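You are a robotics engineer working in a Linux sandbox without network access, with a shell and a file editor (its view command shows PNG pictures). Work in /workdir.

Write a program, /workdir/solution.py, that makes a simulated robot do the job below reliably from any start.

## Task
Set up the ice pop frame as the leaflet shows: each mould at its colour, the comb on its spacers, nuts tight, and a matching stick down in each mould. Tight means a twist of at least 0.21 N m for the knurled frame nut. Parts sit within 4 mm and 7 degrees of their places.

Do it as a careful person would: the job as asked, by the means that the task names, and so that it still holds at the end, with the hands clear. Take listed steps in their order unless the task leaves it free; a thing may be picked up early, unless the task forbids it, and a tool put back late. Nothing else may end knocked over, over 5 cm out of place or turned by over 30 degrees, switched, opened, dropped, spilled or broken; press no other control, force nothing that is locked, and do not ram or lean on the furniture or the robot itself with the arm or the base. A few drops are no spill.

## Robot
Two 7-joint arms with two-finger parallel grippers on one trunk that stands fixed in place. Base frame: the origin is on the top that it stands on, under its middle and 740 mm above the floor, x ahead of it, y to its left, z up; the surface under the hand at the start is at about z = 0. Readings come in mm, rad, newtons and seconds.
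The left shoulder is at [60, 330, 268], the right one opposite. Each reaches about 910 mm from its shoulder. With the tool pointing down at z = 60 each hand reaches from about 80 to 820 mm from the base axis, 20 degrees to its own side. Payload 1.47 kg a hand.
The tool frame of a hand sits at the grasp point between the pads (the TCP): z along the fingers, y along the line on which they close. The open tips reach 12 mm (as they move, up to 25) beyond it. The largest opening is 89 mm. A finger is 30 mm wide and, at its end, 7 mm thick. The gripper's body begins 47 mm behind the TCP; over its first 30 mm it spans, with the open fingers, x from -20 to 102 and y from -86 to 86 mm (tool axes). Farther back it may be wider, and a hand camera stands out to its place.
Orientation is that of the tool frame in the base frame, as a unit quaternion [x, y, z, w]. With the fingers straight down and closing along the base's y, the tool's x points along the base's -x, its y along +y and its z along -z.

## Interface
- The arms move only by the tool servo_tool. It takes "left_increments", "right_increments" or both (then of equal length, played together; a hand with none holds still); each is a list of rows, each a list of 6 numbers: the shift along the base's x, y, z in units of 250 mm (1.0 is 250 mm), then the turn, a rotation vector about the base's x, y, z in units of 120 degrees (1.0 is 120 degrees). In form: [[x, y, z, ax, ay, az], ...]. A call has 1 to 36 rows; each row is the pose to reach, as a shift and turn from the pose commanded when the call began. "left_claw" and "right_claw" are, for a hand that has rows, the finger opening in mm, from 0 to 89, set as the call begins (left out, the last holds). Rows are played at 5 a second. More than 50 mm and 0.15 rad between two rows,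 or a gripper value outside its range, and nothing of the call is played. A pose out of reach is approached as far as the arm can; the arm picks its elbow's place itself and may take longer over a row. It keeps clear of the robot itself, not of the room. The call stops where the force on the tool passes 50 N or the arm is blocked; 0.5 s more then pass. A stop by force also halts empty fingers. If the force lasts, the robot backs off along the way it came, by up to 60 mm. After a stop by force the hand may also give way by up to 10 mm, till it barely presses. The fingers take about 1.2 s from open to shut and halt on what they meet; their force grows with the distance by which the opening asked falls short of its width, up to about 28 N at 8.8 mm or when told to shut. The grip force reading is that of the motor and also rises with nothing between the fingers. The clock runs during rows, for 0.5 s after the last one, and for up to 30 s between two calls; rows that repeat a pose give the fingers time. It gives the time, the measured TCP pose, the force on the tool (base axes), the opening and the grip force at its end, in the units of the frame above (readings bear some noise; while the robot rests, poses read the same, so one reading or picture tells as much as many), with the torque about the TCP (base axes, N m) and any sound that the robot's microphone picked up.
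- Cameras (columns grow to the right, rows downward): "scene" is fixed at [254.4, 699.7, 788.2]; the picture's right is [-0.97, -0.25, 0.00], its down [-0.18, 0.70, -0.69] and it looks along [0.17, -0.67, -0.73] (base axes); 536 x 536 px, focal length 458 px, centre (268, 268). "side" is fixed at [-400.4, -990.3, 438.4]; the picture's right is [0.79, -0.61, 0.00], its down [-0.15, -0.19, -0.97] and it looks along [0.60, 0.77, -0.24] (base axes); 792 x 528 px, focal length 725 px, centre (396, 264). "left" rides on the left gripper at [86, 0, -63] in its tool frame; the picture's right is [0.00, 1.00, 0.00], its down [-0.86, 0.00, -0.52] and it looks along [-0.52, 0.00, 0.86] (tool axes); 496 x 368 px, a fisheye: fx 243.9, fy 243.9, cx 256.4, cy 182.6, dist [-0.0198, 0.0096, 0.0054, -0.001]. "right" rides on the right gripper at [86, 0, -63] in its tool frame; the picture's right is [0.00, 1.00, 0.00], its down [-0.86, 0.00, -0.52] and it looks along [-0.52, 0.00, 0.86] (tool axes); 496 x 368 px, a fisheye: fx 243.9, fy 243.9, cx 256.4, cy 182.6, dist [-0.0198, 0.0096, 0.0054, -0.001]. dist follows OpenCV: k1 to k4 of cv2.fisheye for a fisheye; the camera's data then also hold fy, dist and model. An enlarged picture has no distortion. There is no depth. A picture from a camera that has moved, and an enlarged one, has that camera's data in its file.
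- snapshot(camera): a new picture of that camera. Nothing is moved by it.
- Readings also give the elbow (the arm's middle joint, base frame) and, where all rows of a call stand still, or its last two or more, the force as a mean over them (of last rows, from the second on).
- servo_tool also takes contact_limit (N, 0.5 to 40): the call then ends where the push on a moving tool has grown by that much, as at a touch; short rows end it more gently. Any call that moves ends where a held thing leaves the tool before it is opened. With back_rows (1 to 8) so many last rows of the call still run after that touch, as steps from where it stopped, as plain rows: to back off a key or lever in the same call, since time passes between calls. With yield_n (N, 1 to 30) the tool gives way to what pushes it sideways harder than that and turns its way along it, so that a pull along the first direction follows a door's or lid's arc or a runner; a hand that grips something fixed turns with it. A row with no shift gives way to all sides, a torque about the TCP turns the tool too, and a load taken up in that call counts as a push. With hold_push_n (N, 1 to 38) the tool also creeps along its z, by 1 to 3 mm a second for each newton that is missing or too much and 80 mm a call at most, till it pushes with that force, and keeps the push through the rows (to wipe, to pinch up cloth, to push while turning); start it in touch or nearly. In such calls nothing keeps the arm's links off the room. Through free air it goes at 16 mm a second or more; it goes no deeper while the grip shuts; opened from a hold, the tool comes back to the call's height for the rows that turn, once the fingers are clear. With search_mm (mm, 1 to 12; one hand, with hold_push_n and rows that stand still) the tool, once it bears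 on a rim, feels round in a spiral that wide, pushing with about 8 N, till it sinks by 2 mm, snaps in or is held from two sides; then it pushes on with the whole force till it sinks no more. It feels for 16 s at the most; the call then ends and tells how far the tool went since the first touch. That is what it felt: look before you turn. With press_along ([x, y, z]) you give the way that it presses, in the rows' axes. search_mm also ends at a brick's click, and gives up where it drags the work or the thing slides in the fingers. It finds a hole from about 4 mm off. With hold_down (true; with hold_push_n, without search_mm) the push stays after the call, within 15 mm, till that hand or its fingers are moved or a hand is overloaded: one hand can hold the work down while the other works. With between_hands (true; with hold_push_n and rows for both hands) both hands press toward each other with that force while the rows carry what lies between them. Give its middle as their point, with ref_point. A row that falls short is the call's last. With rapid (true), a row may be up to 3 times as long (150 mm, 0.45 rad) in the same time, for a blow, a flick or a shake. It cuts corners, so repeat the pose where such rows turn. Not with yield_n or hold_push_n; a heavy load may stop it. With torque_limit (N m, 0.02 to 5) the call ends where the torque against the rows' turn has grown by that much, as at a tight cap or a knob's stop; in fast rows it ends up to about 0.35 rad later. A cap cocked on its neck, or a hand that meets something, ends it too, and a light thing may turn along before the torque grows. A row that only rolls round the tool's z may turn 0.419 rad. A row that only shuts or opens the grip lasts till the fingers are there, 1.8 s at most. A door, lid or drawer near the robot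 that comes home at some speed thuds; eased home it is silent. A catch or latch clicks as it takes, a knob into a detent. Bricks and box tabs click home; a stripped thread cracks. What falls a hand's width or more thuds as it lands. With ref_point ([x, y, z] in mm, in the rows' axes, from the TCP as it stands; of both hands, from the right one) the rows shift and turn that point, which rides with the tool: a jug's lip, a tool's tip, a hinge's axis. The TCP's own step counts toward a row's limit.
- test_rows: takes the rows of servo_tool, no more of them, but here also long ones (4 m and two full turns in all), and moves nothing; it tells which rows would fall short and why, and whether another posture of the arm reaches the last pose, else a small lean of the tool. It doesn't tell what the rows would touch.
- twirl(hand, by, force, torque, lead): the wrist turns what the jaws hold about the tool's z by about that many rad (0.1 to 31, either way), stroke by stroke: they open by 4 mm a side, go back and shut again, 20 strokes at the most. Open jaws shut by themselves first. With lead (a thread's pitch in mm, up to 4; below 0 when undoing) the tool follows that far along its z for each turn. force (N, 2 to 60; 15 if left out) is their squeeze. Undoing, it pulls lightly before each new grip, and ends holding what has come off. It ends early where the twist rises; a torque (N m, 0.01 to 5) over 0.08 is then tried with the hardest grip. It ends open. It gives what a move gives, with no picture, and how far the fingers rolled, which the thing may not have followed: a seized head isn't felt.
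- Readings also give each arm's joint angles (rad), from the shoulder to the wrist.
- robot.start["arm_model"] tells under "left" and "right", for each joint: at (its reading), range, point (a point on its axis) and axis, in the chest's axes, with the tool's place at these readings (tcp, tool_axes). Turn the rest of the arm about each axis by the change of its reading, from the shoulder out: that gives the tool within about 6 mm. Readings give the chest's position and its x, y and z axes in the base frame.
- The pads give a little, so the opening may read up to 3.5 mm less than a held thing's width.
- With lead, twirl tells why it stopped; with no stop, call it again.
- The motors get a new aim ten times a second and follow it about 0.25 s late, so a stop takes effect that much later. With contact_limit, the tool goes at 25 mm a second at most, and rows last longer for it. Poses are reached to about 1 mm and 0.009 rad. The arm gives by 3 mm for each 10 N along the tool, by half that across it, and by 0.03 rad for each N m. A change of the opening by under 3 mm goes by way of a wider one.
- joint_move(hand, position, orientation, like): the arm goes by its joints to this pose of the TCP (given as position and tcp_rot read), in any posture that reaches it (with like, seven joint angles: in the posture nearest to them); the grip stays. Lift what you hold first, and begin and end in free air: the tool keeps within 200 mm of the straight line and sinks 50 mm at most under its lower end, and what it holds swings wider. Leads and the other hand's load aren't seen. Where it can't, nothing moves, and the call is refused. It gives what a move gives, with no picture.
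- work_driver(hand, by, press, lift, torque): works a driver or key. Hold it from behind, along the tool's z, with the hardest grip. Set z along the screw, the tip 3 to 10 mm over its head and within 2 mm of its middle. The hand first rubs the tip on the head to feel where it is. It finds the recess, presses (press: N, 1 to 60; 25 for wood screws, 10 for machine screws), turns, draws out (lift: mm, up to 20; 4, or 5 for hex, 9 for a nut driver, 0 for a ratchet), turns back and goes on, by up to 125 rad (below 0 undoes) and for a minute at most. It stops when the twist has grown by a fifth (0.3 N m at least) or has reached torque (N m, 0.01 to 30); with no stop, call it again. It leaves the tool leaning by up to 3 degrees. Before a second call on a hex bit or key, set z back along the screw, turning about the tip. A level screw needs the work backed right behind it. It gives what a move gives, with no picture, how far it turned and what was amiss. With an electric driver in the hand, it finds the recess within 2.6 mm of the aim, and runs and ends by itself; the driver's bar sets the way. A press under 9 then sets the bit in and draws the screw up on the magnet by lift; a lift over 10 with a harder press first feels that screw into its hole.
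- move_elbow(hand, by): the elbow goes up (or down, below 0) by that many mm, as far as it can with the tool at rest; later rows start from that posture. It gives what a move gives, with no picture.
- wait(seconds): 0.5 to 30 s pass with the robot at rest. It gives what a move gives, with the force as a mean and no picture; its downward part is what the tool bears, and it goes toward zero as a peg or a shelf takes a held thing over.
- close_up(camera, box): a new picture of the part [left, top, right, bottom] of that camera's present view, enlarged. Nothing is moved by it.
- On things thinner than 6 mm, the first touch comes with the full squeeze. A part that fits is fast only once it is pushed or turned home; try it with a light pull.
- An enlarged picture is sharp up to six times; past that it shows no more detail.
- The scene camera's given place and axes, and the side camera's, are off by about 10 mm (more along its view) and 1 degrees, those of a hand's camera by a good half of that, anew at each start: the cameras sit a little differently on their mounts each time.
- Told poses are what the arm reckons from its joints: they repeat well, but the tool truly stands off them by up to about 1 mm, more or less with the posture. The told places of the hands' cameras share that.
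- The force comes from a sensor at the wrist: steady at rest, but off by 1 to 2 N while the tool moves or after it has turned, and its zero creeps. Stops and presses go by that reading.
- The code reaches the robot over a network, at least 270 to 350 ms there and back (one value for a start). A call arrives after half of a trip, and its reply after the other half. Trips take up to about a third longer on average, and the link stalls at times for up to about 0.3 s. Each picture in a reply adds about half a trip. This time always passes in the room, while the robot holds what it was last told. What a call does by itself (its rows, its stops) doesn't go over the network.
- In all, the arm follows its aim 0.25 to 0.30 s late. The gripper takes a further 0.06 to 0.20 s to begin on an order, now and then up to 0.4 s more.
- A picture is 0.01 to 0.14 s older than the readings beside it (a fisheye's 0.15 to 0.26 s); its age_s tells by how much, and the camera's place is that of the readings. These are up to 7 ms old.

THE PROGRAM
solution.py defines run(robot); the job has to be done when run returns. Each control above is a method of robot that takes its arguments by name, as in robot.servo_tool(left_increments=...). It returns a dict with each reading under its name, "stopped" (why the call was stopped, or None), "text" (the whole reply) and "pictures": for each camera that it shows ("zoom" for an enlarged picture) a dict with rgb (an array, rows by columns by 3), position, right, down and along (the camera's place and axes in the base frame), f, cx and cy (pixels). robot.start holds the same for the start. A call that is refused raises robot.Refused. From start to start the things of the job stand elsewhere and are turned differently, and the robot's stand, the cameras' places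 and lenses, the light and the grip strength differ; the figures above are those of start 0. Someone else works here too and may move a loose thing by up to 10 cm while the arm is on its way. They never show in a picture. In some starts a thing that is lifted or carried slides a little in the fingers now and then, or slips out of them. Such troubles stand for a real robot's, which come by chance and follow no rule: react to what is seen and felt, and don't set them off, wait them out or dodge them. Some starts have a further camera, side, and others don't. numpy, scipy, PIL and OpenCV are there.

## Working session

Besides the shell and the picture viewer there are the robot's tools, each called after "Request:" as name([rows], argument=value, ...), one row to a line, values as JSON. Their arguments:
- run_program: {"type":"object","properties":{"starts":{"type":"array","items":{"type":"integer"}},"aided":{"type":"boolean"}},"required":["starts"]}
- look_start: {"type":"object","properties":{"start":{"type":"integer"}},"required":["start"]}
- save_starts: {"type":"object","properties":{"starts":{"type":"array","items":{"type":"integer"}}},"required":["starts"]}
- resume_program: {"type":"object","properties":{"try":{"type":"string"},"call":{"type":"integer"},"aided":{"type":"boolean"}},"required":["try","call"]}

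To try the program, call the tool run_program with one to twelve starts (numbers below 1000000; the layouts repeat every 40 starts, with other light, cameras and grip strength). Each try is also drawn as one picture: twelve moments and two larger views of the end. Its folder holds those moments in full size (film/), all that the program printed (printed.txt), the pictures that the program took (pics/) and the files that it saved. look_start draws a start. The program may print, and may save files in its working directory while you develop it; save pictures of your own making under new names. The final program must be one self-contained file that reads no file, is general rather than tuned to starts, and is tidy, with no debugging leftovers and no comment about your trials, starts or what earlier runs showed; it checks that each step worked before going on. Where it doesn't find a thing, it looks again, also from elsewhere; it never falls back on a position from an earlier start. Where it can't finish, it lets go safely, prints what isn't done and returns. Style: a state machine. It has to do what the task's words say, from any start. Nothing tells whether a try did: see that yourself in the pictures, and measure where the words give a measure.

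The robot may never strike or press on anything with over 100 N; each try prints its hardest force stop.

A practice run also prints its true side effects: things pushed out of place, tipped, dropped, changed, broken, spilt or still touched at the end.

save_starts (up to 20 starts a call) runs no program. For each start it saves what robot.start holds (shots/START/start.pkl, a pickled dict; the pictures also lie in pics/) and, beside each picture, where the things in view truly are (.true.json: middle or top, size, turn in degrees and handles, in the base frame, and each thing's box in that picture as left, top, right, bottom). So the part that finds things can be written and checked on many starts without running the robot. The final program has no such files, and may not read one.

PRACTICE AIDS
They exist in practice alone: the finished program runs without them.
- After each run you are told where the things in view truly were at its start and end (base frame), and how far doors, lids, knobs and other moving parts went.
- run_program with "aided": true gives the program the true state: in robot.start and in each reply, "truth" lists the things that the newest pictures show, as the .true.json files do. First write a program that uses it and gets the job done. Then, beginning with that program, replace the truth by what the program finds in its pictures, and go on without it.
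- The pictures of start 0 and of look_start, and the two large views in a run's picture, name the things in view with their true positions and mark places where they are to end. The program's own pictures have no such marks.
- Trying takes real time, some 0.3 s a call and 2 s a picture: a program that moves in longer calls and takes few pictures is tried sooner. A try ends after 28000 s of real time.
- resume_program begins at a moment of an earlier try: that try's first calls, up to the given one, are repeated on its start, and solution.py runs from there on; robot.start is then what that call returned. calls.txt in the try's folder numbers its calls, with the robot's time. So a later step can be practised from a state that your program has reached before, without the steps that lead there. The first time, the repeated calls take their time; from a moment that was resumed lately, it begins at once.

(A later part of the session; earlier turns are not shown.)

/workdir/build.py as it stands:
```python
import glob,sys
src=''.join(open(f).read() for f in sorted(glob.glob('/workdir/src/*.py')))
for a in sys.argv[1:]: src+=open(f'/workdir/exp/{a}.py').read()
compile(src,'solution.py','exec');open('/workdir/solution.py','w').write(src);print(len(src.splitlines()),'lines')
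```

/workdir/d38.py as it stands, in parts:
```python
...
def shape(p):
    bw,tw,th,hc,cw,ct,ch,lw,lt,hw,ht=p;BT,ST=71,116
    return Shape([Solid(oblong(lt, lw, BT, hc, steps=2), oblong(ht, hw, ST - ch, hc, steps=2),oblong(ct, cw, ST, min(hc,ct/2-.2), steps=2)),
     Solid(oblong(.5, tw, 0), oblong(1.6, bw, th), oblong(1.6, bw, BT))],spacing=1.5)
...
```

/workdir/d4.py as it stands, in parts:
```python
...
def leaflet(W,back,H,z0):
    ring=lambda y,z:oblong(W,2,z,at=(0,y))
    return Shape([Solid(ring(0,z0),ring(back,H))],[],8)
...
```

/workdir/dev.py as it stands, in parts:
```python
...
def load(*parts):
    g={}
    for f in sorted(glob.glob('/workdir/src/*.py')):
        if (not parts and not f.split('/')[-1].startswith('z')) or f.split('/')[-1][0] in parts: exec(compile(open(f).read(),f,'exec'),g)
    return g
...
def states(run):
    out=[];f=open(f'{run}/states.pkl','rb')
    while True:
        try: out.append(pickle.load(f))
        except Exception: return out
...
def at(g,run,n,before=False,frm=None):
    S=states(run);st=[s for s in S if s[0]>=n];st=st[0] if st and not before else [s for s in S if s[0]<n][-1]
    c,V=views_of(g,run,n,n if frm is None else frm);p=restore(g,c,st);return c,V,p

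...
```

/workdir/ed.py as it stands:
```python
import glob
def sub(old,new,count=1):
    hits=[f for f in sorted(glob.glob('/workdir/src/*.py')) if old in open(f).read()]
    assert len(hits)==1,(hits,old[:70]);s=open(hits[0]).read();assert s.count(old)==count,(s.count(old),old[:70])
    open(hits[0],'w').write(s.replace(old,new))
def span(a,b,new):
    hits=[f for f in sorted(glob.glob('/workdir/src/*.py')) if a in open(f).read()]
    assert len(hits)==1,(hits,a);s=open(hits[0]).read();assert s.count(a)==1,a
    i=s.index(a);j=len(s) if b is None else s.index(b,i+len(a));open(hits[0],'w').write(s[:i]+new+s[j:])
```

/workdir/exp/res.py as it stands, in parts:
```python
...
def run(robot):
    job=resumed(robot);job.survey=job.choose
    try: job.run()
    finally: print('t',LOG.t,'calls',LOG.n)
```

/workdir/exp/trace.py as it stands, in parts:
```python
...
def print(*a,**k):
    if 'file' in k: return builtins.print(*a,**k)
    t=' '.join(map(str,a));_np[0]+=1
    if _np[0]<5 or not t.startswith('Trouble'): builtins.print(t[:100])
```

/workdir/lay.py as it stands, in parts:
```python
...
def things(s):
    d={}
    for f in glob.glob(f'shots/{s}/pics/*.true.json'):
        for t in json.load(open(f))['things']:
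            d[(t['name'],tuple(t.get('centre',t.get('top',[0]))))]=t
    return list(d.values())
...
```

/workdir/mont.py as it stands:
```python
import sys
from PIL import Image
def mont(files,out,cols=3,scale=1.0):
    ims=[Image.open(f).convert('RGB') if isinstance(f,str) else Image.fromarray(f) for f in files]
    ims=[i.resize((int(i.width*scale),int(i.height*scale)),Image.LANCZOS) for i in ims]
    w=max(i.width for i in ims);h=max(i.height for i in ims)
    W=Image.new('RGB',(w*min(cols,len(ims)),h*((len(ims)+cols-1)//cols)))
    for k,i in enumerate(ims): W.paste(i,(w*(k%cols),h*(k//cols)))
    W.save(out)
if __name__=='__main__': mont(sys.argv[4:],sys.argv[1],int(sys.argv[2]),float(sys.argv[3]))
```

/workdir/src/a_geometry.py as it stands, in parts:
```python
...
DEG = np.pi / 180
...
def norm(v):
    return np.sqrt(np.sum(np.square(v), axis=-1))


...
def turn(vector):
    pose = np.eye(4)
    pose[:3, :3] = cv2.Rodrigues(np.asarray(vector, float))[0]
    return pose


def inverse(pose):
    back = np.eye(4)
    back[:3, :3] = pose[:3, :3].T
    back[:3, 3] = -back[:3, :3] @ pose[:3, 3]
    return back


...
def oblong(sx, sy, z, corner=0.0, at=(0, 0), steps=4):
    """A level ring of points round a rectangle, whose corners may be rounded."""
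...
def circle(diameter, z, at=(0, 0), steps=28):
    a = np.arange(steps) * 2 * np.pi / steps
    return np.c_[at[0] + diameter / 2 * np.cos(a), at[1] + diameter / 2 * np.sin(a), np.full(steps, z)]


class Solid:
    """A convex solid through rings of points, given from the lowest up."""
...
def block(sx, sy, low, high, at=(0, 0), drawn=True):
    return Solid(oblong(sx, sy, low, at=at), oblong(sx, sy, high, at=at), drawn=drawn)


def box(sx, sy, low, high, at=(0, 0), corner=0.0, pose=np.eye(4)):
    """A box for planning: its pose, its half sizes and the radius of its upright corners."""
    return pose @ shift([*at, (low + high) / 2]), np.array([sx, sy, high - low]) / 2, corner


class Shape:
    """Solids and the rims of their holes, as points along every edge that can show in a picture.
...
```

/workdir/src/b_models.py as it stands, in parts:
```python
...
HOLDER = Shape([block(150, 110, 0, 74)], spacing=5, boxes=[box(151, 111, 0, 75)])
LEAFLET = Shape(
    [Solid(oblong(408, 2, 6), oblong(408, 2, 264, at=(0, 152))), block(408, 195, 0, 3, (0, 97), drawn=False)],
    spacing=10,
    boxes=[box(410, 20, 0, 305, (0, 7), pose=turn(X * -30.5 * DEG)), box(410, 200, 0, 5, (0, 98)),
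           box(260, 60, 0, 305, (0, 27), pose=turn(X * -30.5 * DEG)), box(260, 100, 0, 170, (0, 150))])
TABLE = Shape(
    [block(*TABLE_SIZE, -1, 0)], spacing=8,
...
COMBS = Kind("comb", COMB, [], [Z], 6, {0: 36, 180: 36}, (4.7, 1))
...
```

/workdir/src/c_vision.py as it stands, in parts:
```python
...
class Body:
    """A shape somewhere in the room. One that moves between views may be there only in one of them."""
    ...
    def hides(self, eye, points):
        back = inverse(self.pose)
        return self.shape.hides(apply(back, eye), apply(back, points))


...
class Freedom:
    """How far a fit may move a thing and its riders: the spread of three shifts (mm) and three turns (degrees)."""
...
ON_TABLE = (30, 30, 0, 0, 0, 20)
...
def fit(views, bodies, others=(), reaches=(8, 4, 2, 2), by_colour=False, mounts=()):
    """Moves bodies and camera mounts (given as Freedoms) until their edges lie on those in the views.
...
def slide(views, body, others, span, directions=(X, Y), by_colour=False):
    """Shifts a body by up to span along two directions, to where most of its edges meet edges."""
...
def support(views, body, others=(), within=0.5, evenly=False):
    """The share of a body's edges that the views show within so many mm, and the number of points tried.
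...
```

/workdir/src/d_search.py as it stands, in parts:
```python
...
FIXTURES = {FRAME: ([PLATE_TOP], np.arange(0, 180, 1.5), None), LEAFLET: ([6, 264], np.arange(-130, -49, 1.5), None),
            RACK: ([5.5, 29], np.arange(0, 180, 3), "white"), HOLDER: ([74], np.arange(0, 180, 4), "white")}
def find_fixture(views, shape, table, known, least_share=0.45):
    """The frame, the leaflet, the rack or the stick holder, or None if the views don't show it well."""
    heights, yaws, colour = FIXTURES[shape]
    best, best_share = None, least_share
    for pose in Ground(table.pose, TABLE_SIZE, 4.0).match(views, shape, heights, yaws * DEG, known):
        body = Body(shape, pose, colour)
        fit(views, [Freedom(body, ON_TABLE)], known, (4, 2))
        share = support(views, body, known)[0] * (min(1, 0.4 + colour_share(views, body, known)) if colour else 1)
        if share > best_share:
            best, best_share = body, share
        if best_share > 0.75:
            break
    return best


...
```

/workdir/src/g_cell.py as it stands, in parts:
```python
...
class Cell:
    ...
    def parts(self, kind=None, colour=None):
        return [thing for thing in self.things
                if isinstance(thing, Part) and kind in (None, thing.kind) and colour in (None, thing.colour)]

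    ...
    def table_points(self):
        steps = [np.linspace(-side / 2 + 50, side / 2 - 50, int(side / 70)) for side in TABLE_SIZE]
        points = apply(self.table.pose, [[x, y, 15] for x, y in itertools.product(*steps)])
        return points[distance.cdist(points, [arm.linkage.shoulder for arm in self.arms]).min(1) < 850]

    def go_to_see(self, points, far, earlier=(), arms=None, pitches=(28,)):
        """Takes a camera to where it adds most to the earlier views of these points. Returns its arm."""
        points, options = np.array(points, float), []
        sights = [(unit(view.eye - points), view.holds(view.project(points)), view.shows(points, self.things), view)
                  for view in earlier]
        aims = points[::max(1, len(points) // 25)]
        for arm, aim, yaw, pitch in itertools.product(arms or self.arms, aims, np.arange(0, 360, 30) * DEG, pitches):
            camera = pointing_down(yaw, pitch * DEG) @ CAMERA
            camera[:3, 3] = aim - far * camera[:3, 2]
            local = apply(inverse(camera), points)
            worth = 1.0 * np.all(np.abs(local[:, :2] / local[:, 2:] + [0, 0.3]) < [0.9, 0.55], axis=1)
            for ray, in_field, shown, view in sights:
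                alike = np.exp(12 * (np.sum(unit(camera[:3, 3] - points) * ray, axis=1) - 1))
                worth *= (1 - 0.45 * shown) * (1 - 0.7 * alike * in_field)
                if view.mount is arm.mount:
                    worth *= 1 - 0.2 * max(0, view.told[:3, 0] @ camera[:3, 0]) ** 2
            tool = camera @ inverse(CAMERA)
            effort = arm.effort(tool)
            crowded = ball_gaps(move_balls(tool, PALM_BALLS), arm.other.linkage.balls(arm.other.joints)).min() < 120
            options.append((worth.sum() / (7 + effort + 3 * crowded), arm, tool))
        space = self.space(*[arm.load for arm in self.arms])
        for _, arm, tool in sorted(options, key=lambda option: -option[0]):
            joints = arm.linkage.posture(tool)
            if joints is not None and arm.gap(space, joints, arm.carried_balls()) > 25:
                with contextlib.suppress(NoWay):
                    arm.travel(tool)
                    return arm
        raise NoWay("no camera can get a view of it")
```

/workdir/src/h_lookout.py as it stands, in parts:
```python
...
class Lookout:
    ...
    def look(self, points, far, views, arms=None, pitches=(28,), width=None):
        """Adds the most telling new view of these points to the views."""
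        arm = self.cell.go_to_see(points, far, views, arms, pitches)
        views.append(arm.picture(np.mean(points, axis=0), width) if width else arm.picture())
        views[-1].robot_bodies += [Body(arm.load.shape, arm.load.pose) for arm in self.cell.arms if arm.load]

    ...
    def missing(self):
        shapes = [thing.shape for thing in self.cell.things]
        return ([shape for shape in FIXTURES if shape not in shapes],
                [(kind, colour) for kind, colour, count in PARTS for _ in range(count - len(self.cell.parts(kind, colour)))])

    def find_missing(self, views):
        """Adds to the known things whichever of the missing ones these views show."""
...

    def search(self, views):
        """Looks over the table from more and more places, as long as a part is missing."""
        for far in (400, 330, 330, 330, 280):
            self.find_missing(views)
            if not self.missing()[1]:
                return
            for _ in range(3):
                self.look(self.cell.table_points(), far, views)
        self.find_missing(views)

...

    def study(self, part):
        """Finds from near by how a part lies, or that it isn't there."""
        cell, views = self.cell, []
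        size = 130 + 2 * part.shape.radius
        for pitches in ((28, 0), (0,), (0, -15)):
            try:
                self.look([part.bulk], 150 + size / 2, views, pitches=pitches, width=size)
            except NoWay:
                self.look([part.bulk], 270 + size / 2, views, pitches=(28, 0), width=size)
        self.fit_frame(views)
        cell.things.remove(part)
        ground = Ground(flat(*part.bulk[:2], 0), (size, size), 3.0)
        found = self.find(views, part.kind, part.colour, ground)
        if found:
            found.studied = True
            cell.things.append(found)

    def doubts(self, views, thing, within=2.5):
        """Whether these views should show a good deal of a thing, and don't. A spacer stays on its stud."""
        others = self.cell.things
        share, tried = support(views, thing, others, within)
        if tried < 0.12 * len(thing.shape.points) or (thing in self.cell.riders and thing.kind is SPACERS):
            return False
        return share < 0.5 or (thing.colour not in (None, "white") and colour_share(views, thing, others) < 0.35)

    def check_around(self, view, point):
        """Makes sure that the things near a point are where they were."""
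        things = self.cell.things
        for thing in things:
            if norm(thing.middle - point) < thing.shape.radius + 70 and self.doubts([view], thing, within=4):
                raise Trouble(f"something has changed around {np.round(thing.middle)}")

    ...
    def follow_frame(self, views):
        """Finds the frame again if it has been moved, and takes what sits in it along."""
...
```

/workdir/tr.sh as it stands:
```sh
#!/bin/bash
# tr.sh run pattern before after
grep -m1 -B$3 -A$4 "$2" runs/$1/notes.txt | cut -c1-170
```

```bash
cd /workdir && python3 - <<'EOF'
from ed import *
span('LEAFLET = Shape(','TABLE = Shape(','''LEAFLET = Shape(
    [Solid(oblong(420, 2, 6), oblong(420, 2, 264, at=(0, 152))), block(420, 195, 0, 3, (0, 97), drawn=False)],
    spacing=10,
    boxes=[box(424, 20, 0, 305, (0, 7), pose=turn(X * -30.5 * DEG)), box(424, 200, 0, 5, (0, 98)),
           box(270, 60, 0, 305, (0, 27), pose=turn(X * -30.5 * DEG)), box(270, 100, 0, 170, (0, 150))])
''')
sub('''        body = Body(shape, pose, colour)
        fit(''','''        body = Body(shape, pose, colour)
        if shape is LEAFLET:
            slide(views, body, known, 20)
        fit(''')
sub('''            for ray, in_field, shown, view in sights:
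''','''            for leaflet in (thing for thing in self.things if thing.shape is LEAFLET):
                worth *= 1 - 0.9 * leaflet.hides(camera[:3, 3], points)
            for ray, in_field, shown, view in sights:
''')
span('    def search(self, views):','    def study(self, part):','''    def search(self, views, *first_rounds):
        """Looks from more and more places, as long as a part is missing. Each round has its points and distance."""
        for points, far in [*first_rounds] + [(self.cell.table_points(), far) for far in (400, 330, 330, 330, 280)]:
            self.find_missing(views)
            if not self.missing()[1]:
                return
            with contextlib.suppress(NoWay):
                for _ in range(3):
                    self.look(points, far, views)
        self.find_missing(views)

    def rescan(self, point):
        """Looks anew around a point, forgets what is no longer where it was, and finds it again."""
        cell, views = self.cell, []
        for _ in range(3):
            self.look(circle(200, 20, point[:2], 6).tolist() + [[*point[:2], 20]], 370, views)
        self.follow_frame(views)
        self.find_missing(views)
        for thing in [thing for thing in cell.things if thing is not cell.frame and self.doubts(views, thing)]:
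            cell.things.remove(thing)
            if thing.shape in FIXTURES:
                cell.things.append(find_fixture(views, thing.shape, cell.table, cell.things, 0.65) or thing)
        self.search(views, (circle(80, 20, point[:2], 6), 300))

''')
sub('''        for thing in things:
            if norm(thing.middle - point) < thing.shape.radius + 70 and self.doubts([view], thing, within=4):''','''        for thing in (thing for thing in things if thing.shape is not LEAFLET):
            if norm(thing.middle - point) < thing.shape.radius + 70 and self.doubts([view], thing, within=4):''')
EOF
cat > d56.py <<'EOF'
from dev import *
import sys
g=load();globals().update(g)
def one(run):
    st=[s for s in states(run) if s[1]=='survey'][0]
    c,V,p=at(g,run,st[0],frm=0)
    L=[t for t in c.things if t.shape is LEAFLET][0];o=[t for t in c.things if t is not L];r=[]
    slide(V,L,o,16);fit(V,[Freedom(L,ON_TABLE)],o,(4,2,2))
    b=find_fixture(V[:9],LEAFLET,c.table,[c.frame]+c.parts(COMBS))
    return '%s %.2f %s %.2f'%(run[-3:],support(V,L,o)[0],b and np.int32((inverse(L.pose)@b.pose)[:2,3].round()),support(V[:9],b,o)[0] if b else 0)
from multiprocessing import Pool
with Pool(2) as P: print(' | '.join(P.map(one,sys.argv[1:])))
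EOF
python3 d56.py runs/040_* runs/039_*; ./tr.sh 040_start252 "has changed" 4 4
```

```text
244 0.92 [0 0] 0.90 | 248 0.91 [0 0] 0.87 | 250 0.85 [0 0] 0.82 | 251 0.86 [0 0] 0.88 | 252 0.93 [0 0] 0.89 | 253 0.83 [0 0] 0.76 | 260 0.90 [0 0] 0.90 | 265 0.96 [ 0 -1] 0.92 | 266 0.88 [0 0] 0.89 | 267 0.89 [0 0] 0.85 | 269 0.83 [0 0] 0.81 | 289 0.87 [0 0] 0.93 | 228 0.94 [0 0] 0.92 | 232 0.84 [0 0] 0.83 | 233 0.91 [0 0] 0.90 | 236 0.92 [0 0] 0.92 | 237 0.89 [0 0] 0.83 | 239 0.93 [0 0] 0.89 | 240 0.94 [0 0] 0.90 | 241 0.86 [0 0] 0.80 | 242 0.92 [0 0] 0.90 | 245 0.95 [ 0 -1] 0.92 | 247 0.93 [0 0] 0.94 | 249 0.89 [0 0] 0.86
176   314   lower [-0.4 0.1 -0.3|0.0 0.1 -0.2] [ 0.  -0.2 -0.4] [ 0.03  0.   -0.01]
179   317     refit green mould [1.4 2.7 -0.0|-0.0 0.0 -0.2] 0.95
179   317 == green mould (164.4 -77.8 -0.0|-0.0 -0.0 -120.2) left w56/70 p0 r0 cost 1.0 -> green mould at -24 mm cpu 0.1
183   321     refit green mould [0.4 -0.1 -0.0|-0.0 0.0 0.2] 0.73
183   321 TROUBLE approach something has changed around [260. -35.   6.]
194   338     frame True [-0.0 -0.1 0.2|-0.0 -0.0 -0.0] 0.84 1347
194   338   recover cpu 1.5
194   338 == green mould (164.5 -77.7 0.0|-0.0 0.0 -120.2) right w56/70 p0 r0 cost 1.1 -> green mould at -24 mm cpu 0.1
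200   349     refit green mould [-0.2 0.2 0.0|-0.0 0.0 0.1] 0.92
```

```bash
cd /workdir && python3 build.py logtail trace
```

```text
2511 lines
```

Request:
run_program(starts=[310,311,314,315,318,301,313,290,328,300,296,327])

```text
start 310: the program ran to its end; ended at 1388 s after 746 calls; force stops 0; side effects: none; picture: runs/042_start310/film.png
truly, at the start (base frame, mm): ice pop frame middle [376.0, 34.0, 65.0], turned -98.0 degrees; orange pop mould middle [403.0, 335.0, 50.0], turned -90.0 degrees; pink pop mould middle [317.0, 275.0, 50.0], turned -90.0 degrees; green pop mould middle [405.0, 510.0, 42.0], turned -68.0 degrees; orange pop mould middle [317.0, 335.0, 50.0], turned -90.0 degrees; green pop mould middle [507.0, 303.0, 42.0], turned -176.0 degrees; pink pop mould middle [553.0, 385.0, 42.0], turned -141.0 degrees; orange pop stick middle [368.0, -342.0, 62.0], turned -116.0 degrees; pink pop stick middle [443.0, -325.0, 62.0], turned -116.0 degrees; green pop stick middle [421.0, -368.0, 62.0], turned -116.0 degrees; orange pop stick middle [464.0, -282.0, 62.0], turned -116.0 degrees; green pop stick middle [410.0, -256.0, 62.0], turned -116.0 degrees; pink pop stick middle [389.0, -299.0, 62.0], turned -116.0 degrees; stick comb middle [248.0, 7.0, 6.0], turned -84.0 degrees; spacer middle [249.0, 299.0, 11.0], turned 163.0 degrees; spacer middle [135.0, -224.0, 11.0], turned -104.0 degrees
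truly, at the end (base frame, mm): ice pop frame middle [375.0, 34.0, 65.0], turned -98.0 degrees; orange pop mould middle [393.0, 152.0, 52.0], turned -98.0 degrees; pink pop mould middle [360.0, -86.0, 52.0], turned -98.0 degrees; green pop mould middle [380.0, 58.0, 52.0], turned -98.0 degrees; orange pop mould middle [373.0, 10.0, 52.0], turned -98.0 degrees; green pop mould middle [366.0, -38.0, 52.0], turned -98.0 degrees; pink pop mould middle [386.0, 105.0, 52.0], turned -98.0 degrees; orange pop stick middle [373.0, 11.0, 96.0], turned -98.0 degrees; pink pop stick middle [183.0, -530.0, 6.0], turned 129.0 degrees; green pop stick middle [421.0, -368.0, 62.0], turned -116.0 degrees; orange pop stick middle [393.0, 154.0, 96.0], turned -97.0 degrees; green pop stick middle [410.0, -256.0, 62.0], turned -116.0 degrees; pink pop stick middle [454.0, -127.0, 6.0], turned -120.0 degrees; stick comb middle [376.0, 34.0, 108.0], turned -98.0 degrees; spacer middle [400.0, 202.0, 91.0], turned 139.0 degrees; spacer middle [353.0, -134.0, 91.0], turned -60.0 degrees
Trouble in 'aim': the frame isn't where it was
Trouble in 'redirect': the frame wasn't found again
Trouble in 'redirect': the frame wasn't found again
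Trouble in 'check': the pink stick isn't where it was put
solution.py:1857: RuntimeWarning: invalid value encountered in cast
  key = arm.hand, grip.opening, rise, np.int32(np.rint(100 * pose)).tobytes()
solution.py:2462: UserWarning: Gimbal lock detected. Setting third angle to zero since it is not possible to uniquely determine all angles.
  try: gen.send((r,time.process_time()-t))
Not done: pink stick at -72 mm, pink stick at +120 mm, green stick at -24 mm, green stick at +72 mm
t 1388.3 calls 746

start 311: the program crashed; ended at 1220 s after 528 calls; force stops 6, the hardest at 79 N; side effects: none; picture: runs/042_start311/film.png
truly, at the start (base frame, mm): ice pop frame middle [289.0, 13.0, 65.0], turned -98.0 degrees; orange pop mould middle [448.0, 331.0, 42.0], turned 152.0 degrees; pink pop mould middle [200.0, 266.0, 50.0], turned -90.0 degrees; green pop mould middle [148.0, 494.0, 42.0], turned -14.0 degrees; orange pop mould middle [200.0, 326.0, 50.0], turned -90.0 degrees; green pop mould middle [286.0, 266.0, 50.0], turned -90.0 degrees; pink pop mould middle [437.0, 435.0, 42.0], turned 113.0 degrees; orange pop stick middle [244.0, -379.0, 62.0], turned -79.0 degrees; pink pop stick middle [293.0, -320.0, 62.0], turned -79.0 degrees; green pop stick middle [302.0, -367.0, 62.0], turned -79.0 degrees; orange pop stick middle [283.0, -273.0, 62.0], turned -79.0 degrees; green pop stick middle [225.0, -285.0, 62.0], turned -79.0 degrees; pink pop stick middle [234.0, -332.0, 62.0], turned -79.0 degrees; stick comb middle [171.0, -6.0, 6.0], turned -93.0 degrees; spacer middle [108.0, 218.0, 11.0], turned -90.0 degrees; spacer middle [69.0, -137.0, 11.0], turned -69.0 degrees
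truly, at the end (base frame, mm): ice pop frame middle [288.0, 13.0, 65.0], turned -98.0 degrees; orange pop mould middle [306.0, 132.0, 52.0], turned 82.0 degrees; pink pop mould middle [272.0, -106.0, 52.0], turned -98.0 degrees; green pop mould middle [292.0, 37.0, 52.0], turned 82.0 degrees; orange pop mould middle [285.0, -11.0, 52.0], turned -98.0 degrees; green pop mould middle [279.0, -58.0, 52.0], turned -98.0 degrees; pink pop mould middle [299.0, 84.0, 52.0], turned 82.0 degrees; orange pop stick middle [286.0, -10.0, 96.0], turned -98.0 degrees; pink pop stick middle [447.0, -510.0, 6.0], turned 120.0 degrees; green pop stick middle [302.0, -367.0, 62.0], turned -79.0 degrees; orange pop stick middle [307.0, 132.0, 96.0], turned -98.0 degrees; green pop stick middle [225.0, -285.0, 62.0], turned -79.0 degrees; pink pop stick middle [341.0, 7.0, 58.0], turned -30.0 degrees; stick comb middle [290.0, 14.0, 108.0], turned -98.0 degrees; spacer middle [314.0, 182.0, 91.0], turned -129.0 degrees; spacer middle [266.0, -156.0, 91.0], turned -87.0 degrees
Trouble in 'aim': the frame isn't where it was
Trouble in 'redirect': the frame wasn't found again
Trouble in 'redirect': no camera can get a view of it
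Trouble in 'check': the pink stick isn't where it was put
solution.py:1857: RuntimeWarning: invalid value encountered in cast
  key = arm.hand, grip.opening, rise, np.int32(np.rint(100 * pose)).tobytes()
solution.py:2462: UserWarning: Gimbal lock detected. Setting third angle to zero since it is not possible to uniquely determine all angles.
  try: gen.send((r,time.process_time()-t))
t 1219.7 calls 528
Traceback (most recent call last):
  File "solution.py", line 2496, in run
    try: job.run()
         ~~~~~~~^^
  File "solution.py", line 2185, in run
    state = state()
  File "solution.py", line 2460, in w
    try: r=f(s,*a,**k)
           ~^^^^^^^^^^
  File "solution.py", line 2400, in recover
    self.lookout.rescan(part.bulk)
    ~~~~~~~~~~~~~~~~~~~^^^^^^^^^^^
  File "solution.py", line 1599, in rescan
    self.find_missing(views)
    ~~~~~~~~~~~~~~~~~^^^^^^^
  File "solution.py", line 1568, in find_missing
    cell.things += filter(None, [self.find(views, kind, colour, ground)])
                                 ~~~~~~~~~^^^^^^^^^^^^^^^^^^^^^^^^^^^^^
  File "solution.py", line 1575, in find
    if seat.holds(part) and not any(map(seat.holds, self.cell.parts())):
       ~~~~~~~~~~^^^^^^
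  File "solution.py", line 2120, in holds
    askew = turn_between(part.pose, self.nearest(part.pose)) * [1, 1, 0.5]
            ~~~~~~~~~~~~^^^^^^^^^^^^^^^^^^^^^^^^^^^^^^^^^^^^
  File "solution.py", line 68, in turn_between
    return Rotation.from_matrix(b[:3, :3] @ a[:3, :3].T).as_rotvec()
           ~~~~~~~~~~~~~~~~~~~~^^^^^^^^^^^^^^^^^^^^^^^^^
  File "scipy/spatial/transform/_rotation.pyx", line 1143, in scipy.spatial.transform._rotation.Rotation.from_matrix
ValueError: Non-positive determinant (left-handed or null coordinate frame) in rotation matrix 0: [[ 2.67246192e+33 -2.19132173e+34 -1.96642331e+27]
 [-2.19132173e+34  1.79680425e+35  1.61239571e+28]
 [-1.96642331e+27  1.61239571e+28  1.44691328e+21]].

start 314: the program crashed; ended at 1104 s after 482 calls; force stops 0; side effects: none; picture: runs/042_start314/film.png
truly, at the start (base frame, mm): ice pop frame middle [374.0, -29.0, 65.0], turned -103.0 degrees; orange pop mould middle [616.0, 261.0, 42.0], turned -170.0 degrees; pink pop mould middle [338.0, 221.0, 50.0], turned -90.0 degrees; green pop mould middle [316.0, 417.0, 42.0], turned 95.0 degrees; orange pop mould middle [338.0, 281.0, 50.0], turned -90.0 degrees; green pop mould middle [424.0, 221.0, 50.0], turned -90.0 degrees; pink pop mould middle [529.0, 448.0, 42.0], turned -86.0 degrees; orange pop stick middle [421.0, -397.0, 62.0], turned -95.0 degrees; pink pop stick middle [485.0, -354.0, 62.0], turned -95.0 degrees; green pop stick middle [481.0, -402.0, 62.0], turned -95.0 degrees; orange pop stick middle [489.0, -306.0, 62.0], turned -95.0 degrees; green pop stick middle [429.0, -301.0, 62.0], turned -95.0 degrees; pink pop stick middle [425.0, -349.0, 62.0], turned -95.0 degrees; stick comb middle [208.0, 10.0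, 6.0], turned 76.0 degrees; spacer middle [246.0, 254.0, 11.0], turned 170.0 degrees; spacer middle [250.0, -212.0, 11.0], turned -24.0 degrees
truly, at the end (base frame, mm): ice pop frame middle [374.0, -29.0, 65.0], turned -104.0 degrees; orange pop mould middle [403.0, 87.0, 52.0], turned -103.0 degrees; pink pop mould middle [347.0, -146.0, 52.0], turned -103.0 degrees; green pop mould middle [381.0, -6.0, 52.0], turned 76.0 degrees; orange pop mould middle [369.0, -53.0, 52.0], turned -104.0 degrees; green pop mould middle [358.0, -99.0, 52.0], turned -104.0 degrees; pink pop mould middle [392.0, 41.0, 52.0], turned -104.0 degrees; orange pop stick middle [369.0, -52.0, 96.0], turned -103.0 degrees; pink pop stick middle [485.0, -354.0, 62.0], turned -95.0 degrees; green pop stick middle [481.0, -402.0, 62.0], turned -95.0 degrees; orange pop stick middle [403.0, 88.0, 96.0], turned -103.0 degrees; green pop stick middle [429.0, -301.0, 62.0], turned -95.0 degrees; pink pop stick middle [68.0, -576.0, 6.0], turned 43.0 degrees; stick comb middle [375.0, -29.0, 108.0], turned -103.0 degrees; spacer middle [414.0, 137.0, 91.0], turned 134.0 degrees; spacer middle [335.0, -194.0, 91.0], turned -35.0 degrees
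Trouble in 'aim': the frame isn't where it was
Trouble in 'redirect': the frame wasn't found again
Trouble in 'check': the pink stick isn't where it was put
Trouble in 'choose': the pink stick can't be gripped as it seems to lie
t 1103.2 calls 482
Traceback (most recent call last):
  File "solution.py", line 2496, in run
    try: job.run()
         ~~~~~~~^^
  File "solution.py", line 2185, in run
    state = state()
  File "solution.py", line 2460, in w
    try: r=f(s,*a,**k)
           ~^^^^^^^^^^
  File "solution.py", line 2389, in recover
    self.lookout.rescan(cell.frame.middle)
    ~~~~~~~~~~~~~~~~~~~^^^^^^^^^^^^^^^^^^^
  File "solution.py", line 1598, in rescan
    self.follow_frame(views)
    ~~~~~~~~~~~~~~~~~^^^^^^^
  File "solution.py", line 1662, in follow_frame
    if self.fit_frame(views):
       ~~~~~~~~~~~~~~^^^^^^^
  File "solution.py", line 2462, in w
    try: gen.send((r,time.process_time()-t))
         ~~~~~~~~^^^^^^^^^^^^^^^^^^^^^^^^^^^
  File "solution.py", line 2490, in _ff
    LOG.note('    frame',r,_d(p,s.cell.frame.pose),'%.2f %d'%support(views,s.cell.frame,s.cell.things,.8))
                           ~~^^^^^^^^^^^^^^^^^^^^^
  File "solution.py", line 2454, in _d
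    def _d(A,B): return '[%.1f %.1f %.1f|%.1f %.1f %.1f]'%(*(B[:3,3]-A[:3,3]),*turn_between(A,B)/DEG)
                                                                               ~~~~~~~~~~~~^^^^^
  File "solution.py", line 68, in turn_between
    return Rotation.from_matrix(b[:3, :3] @ a[:3, :3].T).as_rotvec()
           ~~~~~~~~~~~~~~~~~~~~^^^^^^^^^^^^^^^^^^^^^^^^^
  File "scipy/spatial/transform/_rotation.pyx", line 1143, in scipy.spatial.transform._rotation.Rotation.from_matrix
ValueError: Non-positive determinant (left-handed or null coordinate frame) in rotation matrix 0: [[6.28129154e-17 4.46953411e-16 7.92545995e-09]
 [4.46953411e-16 3.18035471e-15 5.63946337e-08]
 [7.92545995e-09 5.63946337e-08 1.00000000e+00]].

start 315: the program ran to its end; ended at 987 s after 419 calls; force stops 1, the hardest at 51 N; side effects: none; picture: runs/042_start315/film.png
truly, at the start (base frame, mm): ice pop frame middle [343.0, -42.0, 65.0], turned -87.0 degrees; orange pop mould middle [396.0, 270.0, 50.0], turned -96.0 degrees; pink pop mould middle [279.0, 193.0, 50.0], turned 70.0 degrees; green pop mould middle [230.0, 373.0, 42.0], turned 77.0 degrees; orange pop mould middle [310.0, 278.0, 50.0], turned -96.0 degrees; green pop mould middle [390.0, 210.0, 50.0], turned -96.0 degrees; pink pop mould middle [535.0, 402.0, 42.0], turned -1.0 degrees; orange pop stick middle [241.0, -398.0, 62.0], turned -111.0 degrees; pink pop stick middle [314.0, -374.0, 62.0], turned -111.0 degrees; green pop stick middle [297.0, -419.0, 62.0], turned -111.0 degrees; orange pop stick middle [331.0, -329.0, 62.0], turned -111.0 degrees; green pop stick middle [275.0, -308.0, 62.0], turned -111.0 degrees; pink pop stick middle [258.0, -353.0, 62.0], turned -111.0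 degrees; stick comb middle [224.0, -55.0, 6.0], turned -97.0 degrees; spacer middle [204.0, 161.0, 11.0], turned 148.0 degrees; spacer middle [154.0, -144.0, 11.0], turned -26.0 degrees
truly, at the end (base frame, mm): ice pop frame middle [342.0, -41.0, 65.0], turned -86.0 degrees; orange pop mould middle [345.0, -65.0, 52.0], turned -86.0 degrees; pink pop mould middle [351.0, -161.0, 52.0], turned 94.0 degrees; green pop mould middle [342.0, -18.0, 52.0], turned 94.0 degrees; orange pop mould middle [336.0, 79.0, 52.0], turned -86.0 degrees; green pop mould middle [348.0, -114.0, 52.0], turned -86.0 degrees; pink pop mould middle [339.0, 31.0, 52.0], turned -87.0 degrees; orange pop stick middle [579.0, 415.0, 6.0], turned -33.0 degrees; pink pop stick middle [314.0, -374.0, 62.0], turned -111.0 degrees; green pop stick middle [297.0, -419.0, 62.0], turned -111.0 degrees; orange pop stick middle [336.0, 78.0, 96.0], turned -86.0 degrees; green pop stick middle [275.0, -308.0, 62.0], turned -111.0 degrees; pink pop stick middle [258.0, -353.0, 62.0], turned -111.0 degrees; stick comb middle [343.0, -41.0, 108.0], turned -86.0 degrees; spacer middle [333.0, 128.0, 91.0], turned 154.0 degrees; spacer middle [353.0, -211.0, 91.0], turned -5.0 degrees
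Trouble in 'check': the orange stick isn't where it was put
Trouble in 'carry': stopped in row 10 (left hand): the force on the tool passed its limit at 51 N (t
Trouble in 'check': the orange stick isn't where it was put
Trouble in 'choose': the orange stick can't be gripped as it seems to lie
Not done: orange stick at -120 mm, pink stick at -72 mm, pink stick at +120 mm, green stick at -24 m
t 986.3 calls 419

start 318: the program crashed; ended at 1063 s after 478 calls; force stops 0; side effects: none; picture: runs/042_start318/film.png
truly, at the start (base frame, mm): ice pop frame middle [360.0, -14.0, 65.0], turned -86.0 degrees; orange pop mould middle [544.0, 339.0, 42.0], turned -69.0 degrees; pink pop mould middle [317.0, 225.0, 50.0], turned -90.0 degrees; green pop mould middle [272.0, 485.0, 42.0], turned -152.0 degrees; orange pop mould middle [269.0, 297.0, 42.0], turned -1.0 degrees; green pop mould middle [403.0, 225.0, 50.0], turned -90.0 degrees; pink pop mould middle [544.0, 414.0, 42.0], turned -132.0 degrees; orange pop stick middle [341.0, -396.0, 62.0], turned -62.0 degrees; pink pop stick middle [371.0, -325.0, 62.0], turned -62.0 degrees; green pop stick middle [394.0, -368.0, 62.0], turned -62.0 degrees; orange pop stick middle [349.0, -283.0, 62.0], turned -62.0 degrees; green pop stick middle [296.0, -311.0, 62.0], turned -62.0 degrees; pink pop stick middle [318.0, -353.0, 62.0], turned -62.0 degrees; stick comb middle [215.0, -23.0, 6.0], turned -74.0 degrees; spacer middle [117.0, 150.0, 11.0], turned -54.0 degrees; spacer middle [40.0, -131.0, 11.0], turned -95.0 degrees
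truly, at the end (base frame, mm): ice pop frame middle [360.0, -14.0, 65.0], turned -86.0 degrees; orange pop mould middle [352.0, 106.0, 52.0], turned -86.0 degrees; pink pop mould middle [370.0, -134.0, 52.0], turned -86.0 degrees; green pop mould middle [360.0, 10.0, 52.0], turned 94.0 degrees; orange pop mould middle [362.0, -38.0, 52.0], turned -86.0 degrees; green pop mould middle [366.0, -86.0, 52.0], turned -86.0 degrees; pink pop mould middle [356.0, 58.0, 52.0], turned -86.0 degrees; orange pop stick middle [363.0, -38.0, 96.0], turned -86.0 degrees; pink pop stick middle [371.0, -325.0, 62.0], turned -62.0 degrees; green pop stick middle [394.0, -368.0, 62.0], turned -62.0 degrees; orange pop stick middle [353.0, 105.0, 96.0], turned -86.0 degrees; green pop stick middle [296.0, -311.0, 62.0], turned -62.0 degrees; pink pop stick middle [622.0, -361.0, 8.0], turned -108.0 degrees; stick comb middle [361.0, -14.0, 108.0], turned -86.0 degrees; spacer middle [348.0, 156.0, 91.0], turned -97.0 degrees; spacer middle [373.0, -183.0, 91.0], turned -98.0 degrees
Trouble in 'carry': the right hand fell short
Trouble in 'aim': the frame isn't where it was
Trouble in 'redirect': the frame wasn't found again
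Trouble in 'redirect': no camera can get a view of it
solution.py:1857: RuntimeWarning: invalid value encountered in cast
  key = arm.hand, grip.opening, rise, np.int32(np.rint(100 * pose)).tobytes()
solution.py:2462: UserWarning: Gimbal lock detected. Setting third angle to zero since it is not possible to uniquely determine all angles.
  try: gen.send((r,time.process_time()-t))
t 1062.1 calls 478
Traceback (most recent call last):
  File "solution.py", line 2496, in run
    try: job.run()
         ~~~~~~~^^
  File "solution.py", line 2185, in run
    state = state()
  File "solution.py", line 2460, in w
    try: r=f(s,*a,**k)
           ~^^^^^^^^^^
  File "solution.py", line 2400, in recover
    self.lookout.rescan(part.bulk)
    ~~~~~~~~~~~~~~~~~~~^^^^^^^^^^^
  File "solution.py", line 1598, in rescan
    self.follow_frame(views)
    ~~~~~~~~~~~~~~~~~^^^^^^^
  File "solution.py", line 1662, in follow_frame
    if self.fit_frame(views):
       ~~~~~~~~~~~~~~^^^^^^^
  File "solution.py", line 2462, in w
    try: gen.send((r,time.process_time()-t))
         ~~~~~~~~^^^^^^^^^^^^^^^^^^^^^^^^^^^
  File "solution.py", line 2490, in _ff
    LOG.note('    frame',r,_d(p,s.cell.frame.pose),'%.2f %d'%support(views,s.cell.frame,s.cell.things,.8))
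                           ~~^^^^^^^^^^^^^^^^^^^^^
  File "solution.py", line 2454, in _d
    def _d(A,B): return '[%.1f %.1f %.1f|%.1f %.1f %.1f]'%(*(B[:3,3]-A[:3,3]),*turn_between(A,B)/DEG)
                                                                               ~~~~~~~~~~~~^^^^^
  File "solution.py", line 68, in turn_between
    return Rotation.from_matrix(b[:3, :3] @ a[:3, :3].T).as_rotvec()
           ~~~~~~~~~~~~~~~~~~~~^^^^^^^^^^^^^^^^^^^^^^^^^
  File "scipy/spatial/transform/_rotation.pyx", line 1143, in scipy.spatial.transform._rotation.Rotation.from_matrix
ValueError: Non-positive determinant (left-handed or null coordinate frame) in rotation matrix 0: [[1.26181169e+16 8.67701670e+14 1.70816873e+08]
 [8.67701670e+14 5.96686650e+13 1.17464505e+07]
 [1.70816873e+08 1.17464505e+07 3.31242144e+00]].

start 301: the program crashed; ended at 990 s after 440 calls; force stops 0; side effects: none; picture: runs/042_start301/film.png
truly, at the start (base frame, mm): ice pop frame middle [402.0, 115.0, 65.0], turned -144.0 degrees; orange pop mould middle [687.0, 301.0, 42.0], turned -42.0 degrees; pink pop mould middle [516.0, 353.0, 50.0], turned -134.0 degrees; green pop mould middle [700.0, 501.0, 42.0], turned -18.0 degrees; orange pop mould middle [558.0, 396.0, 50.0], turned -134.0 degrees; green pop mould middle [578.0, 294.0, 50.0], turned -134.0 degrees; pink pop mould middle [766.0, 422.0, 42.0], turned -76.0 degrees; orange pop stick middle [139.0, -121.0, 62.0], turned -154.0 degrees; pink pop stick middle [209.0, -154.0, 62.0], turned -154.0 degrees; green pop stick middle [166.0, -175.0, 62.0], turned -154.0 degrees; orange pop stick middle [252.0, -133.0, 62.0], turned -154.0 degrees; green pop stick middle [226.0, -79.0, 62.0], turned -154.0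 degrees; pink pop stick middle [183.0, -100.0, 62.0], turned -154.0 degrees; stick comb middle [284.0, 262.0, 6.0], turned 71.0 degrees; spacer middle [409.0, 429.0, 11.0], turned -18.0 degrees; spacer middle [80.0, 153.0, 11.0], turned -48.0 degrees
truly, at the end (base frame, mm): ice pop frame middle [402.0, 115.0, 65.0], turned -144.0 degrees; orange pop mould middle [500.0, 185.0, 52.0], turned 36.0 degrees; pink pop mould middle [305.0, 45.0, 52.0], turned -144.0 degrees; green pop mould middle [423.0, 128.0, 52.0], turned 36.0 degrees; orange pop mould middle [384.0, 100.0, 52.0], turned -144.0 degrees; green pop mould middle [344.0, 72.0, 52.0], turned -145.0 degrees; pink pop mould middle [461.0, 156.0, 52.0], turned -145.0 degrees; orange pop stick middle [383.0, 101.0, 96.0], turned -145.0 degrees; pink pop stick middle [284.0, -330.0, 6.0], turned 91.0 degrees; green pop stick middle [166.0, -175.0, 62.0], turned -154.0 degrees; orange pop stick middle [500.0, 185.0, 96.0], turned -145.0 degrees; green pop stick middle [226.0, -79.0, 62.0], turned -154.0 degrees; pink pop stick middle [183.0, -100.0, 62.0], turned -154.0 degrees; stick comb middle [403.0, 115.0, 108.0], turned -144.0 degrees; spacer middle [542.0, 213.0, 91.0], turned -16.0 degrees; spacer middle [264.0, 15.0, 91.0], turned -92.0 degrees
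Trouble in 'aim': the frame isn't where it was
Trouble in 'aim': the frame isn't where it was
Trouble in 'redirect': the frame wasn't found again
Trouble in 'check': the pink stick isn't where it was put
t 989.0 calls 440
Traceback (most recent call last):
  File "solution.py", line 2496, in run
    try: job.run()
         ~~~~~~~^^
  File "solution.py", line 2185, in run
    state = state()
  File "solution.py", line 2460, in w
    try: r=f(s,*a,**k)
           ~^^^^^^^^^^
  File "solution.py", line 2389, in recover
    self.lookout.rescan(cell.frame.middle)
    ~~~~~~~~~~~~~~~~~~~^^^^^^^^^^^^^^^^^^^
  File "solution.py", line 1599, in rescan
    self.find_missing(views)
    ~~~~~~~~~~~~~~~~~^^^^^^^
  File "solution.py", line 1568, in find_missing
    cell.things += filter(None, [self.find(views, kind, colour, ground)])
                                 ~~~~~~~~~^^^^^^^^^^^^^^^^^^^^^^^^^^^^^
  File "solution.py", line 1575, in find
    if seat.holds(part) and not any(map(seat.holds, self.cell.parts())):
       ~~~~~~~~~~^^^^^^
  File "solution.py", line 2120, in holds
    askew = turn_between(part.pose, self.nearest(part.pose)) * [1, 1, 0.5]
            ~~~~~~~~~~~~^^^^^^^^^^^^^^^^^^^^^^^^^^^^^^^^^^^^
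  File "solution.py", line 68, in turn_between
    return Rotation.from_matrix(b[:3, :3] @ a[:3, :3].T).as_rotvec()
           ~~~~~~~~~~~~~~~~~~~~^^^^^^^^^^^^^^^^^^^^^^^^^
  File "scipy/spatial/transform/_rotation.pyx", line 1143, in scipy.spatial.transform._rotation.Rotation.from_matrix
ValueError: Non-positive determinant (left-handed or null coordinate frame) in rotation matrix 0: [[ 7.94013519e-13  5.46832497e-12 -1.84478682e-08]
 [ 5.46832497e-12  3.77269339e-11  1.31540797e-07]
 [-1.84478682e-08  1.31540797e-07  1.00000000e+00]].

start 313: the program ran to its end; ended at 1382 s after 735 calls; force stops 1, the hardest at 50 N; side effects: none; picture: runs/042_start313/film.png
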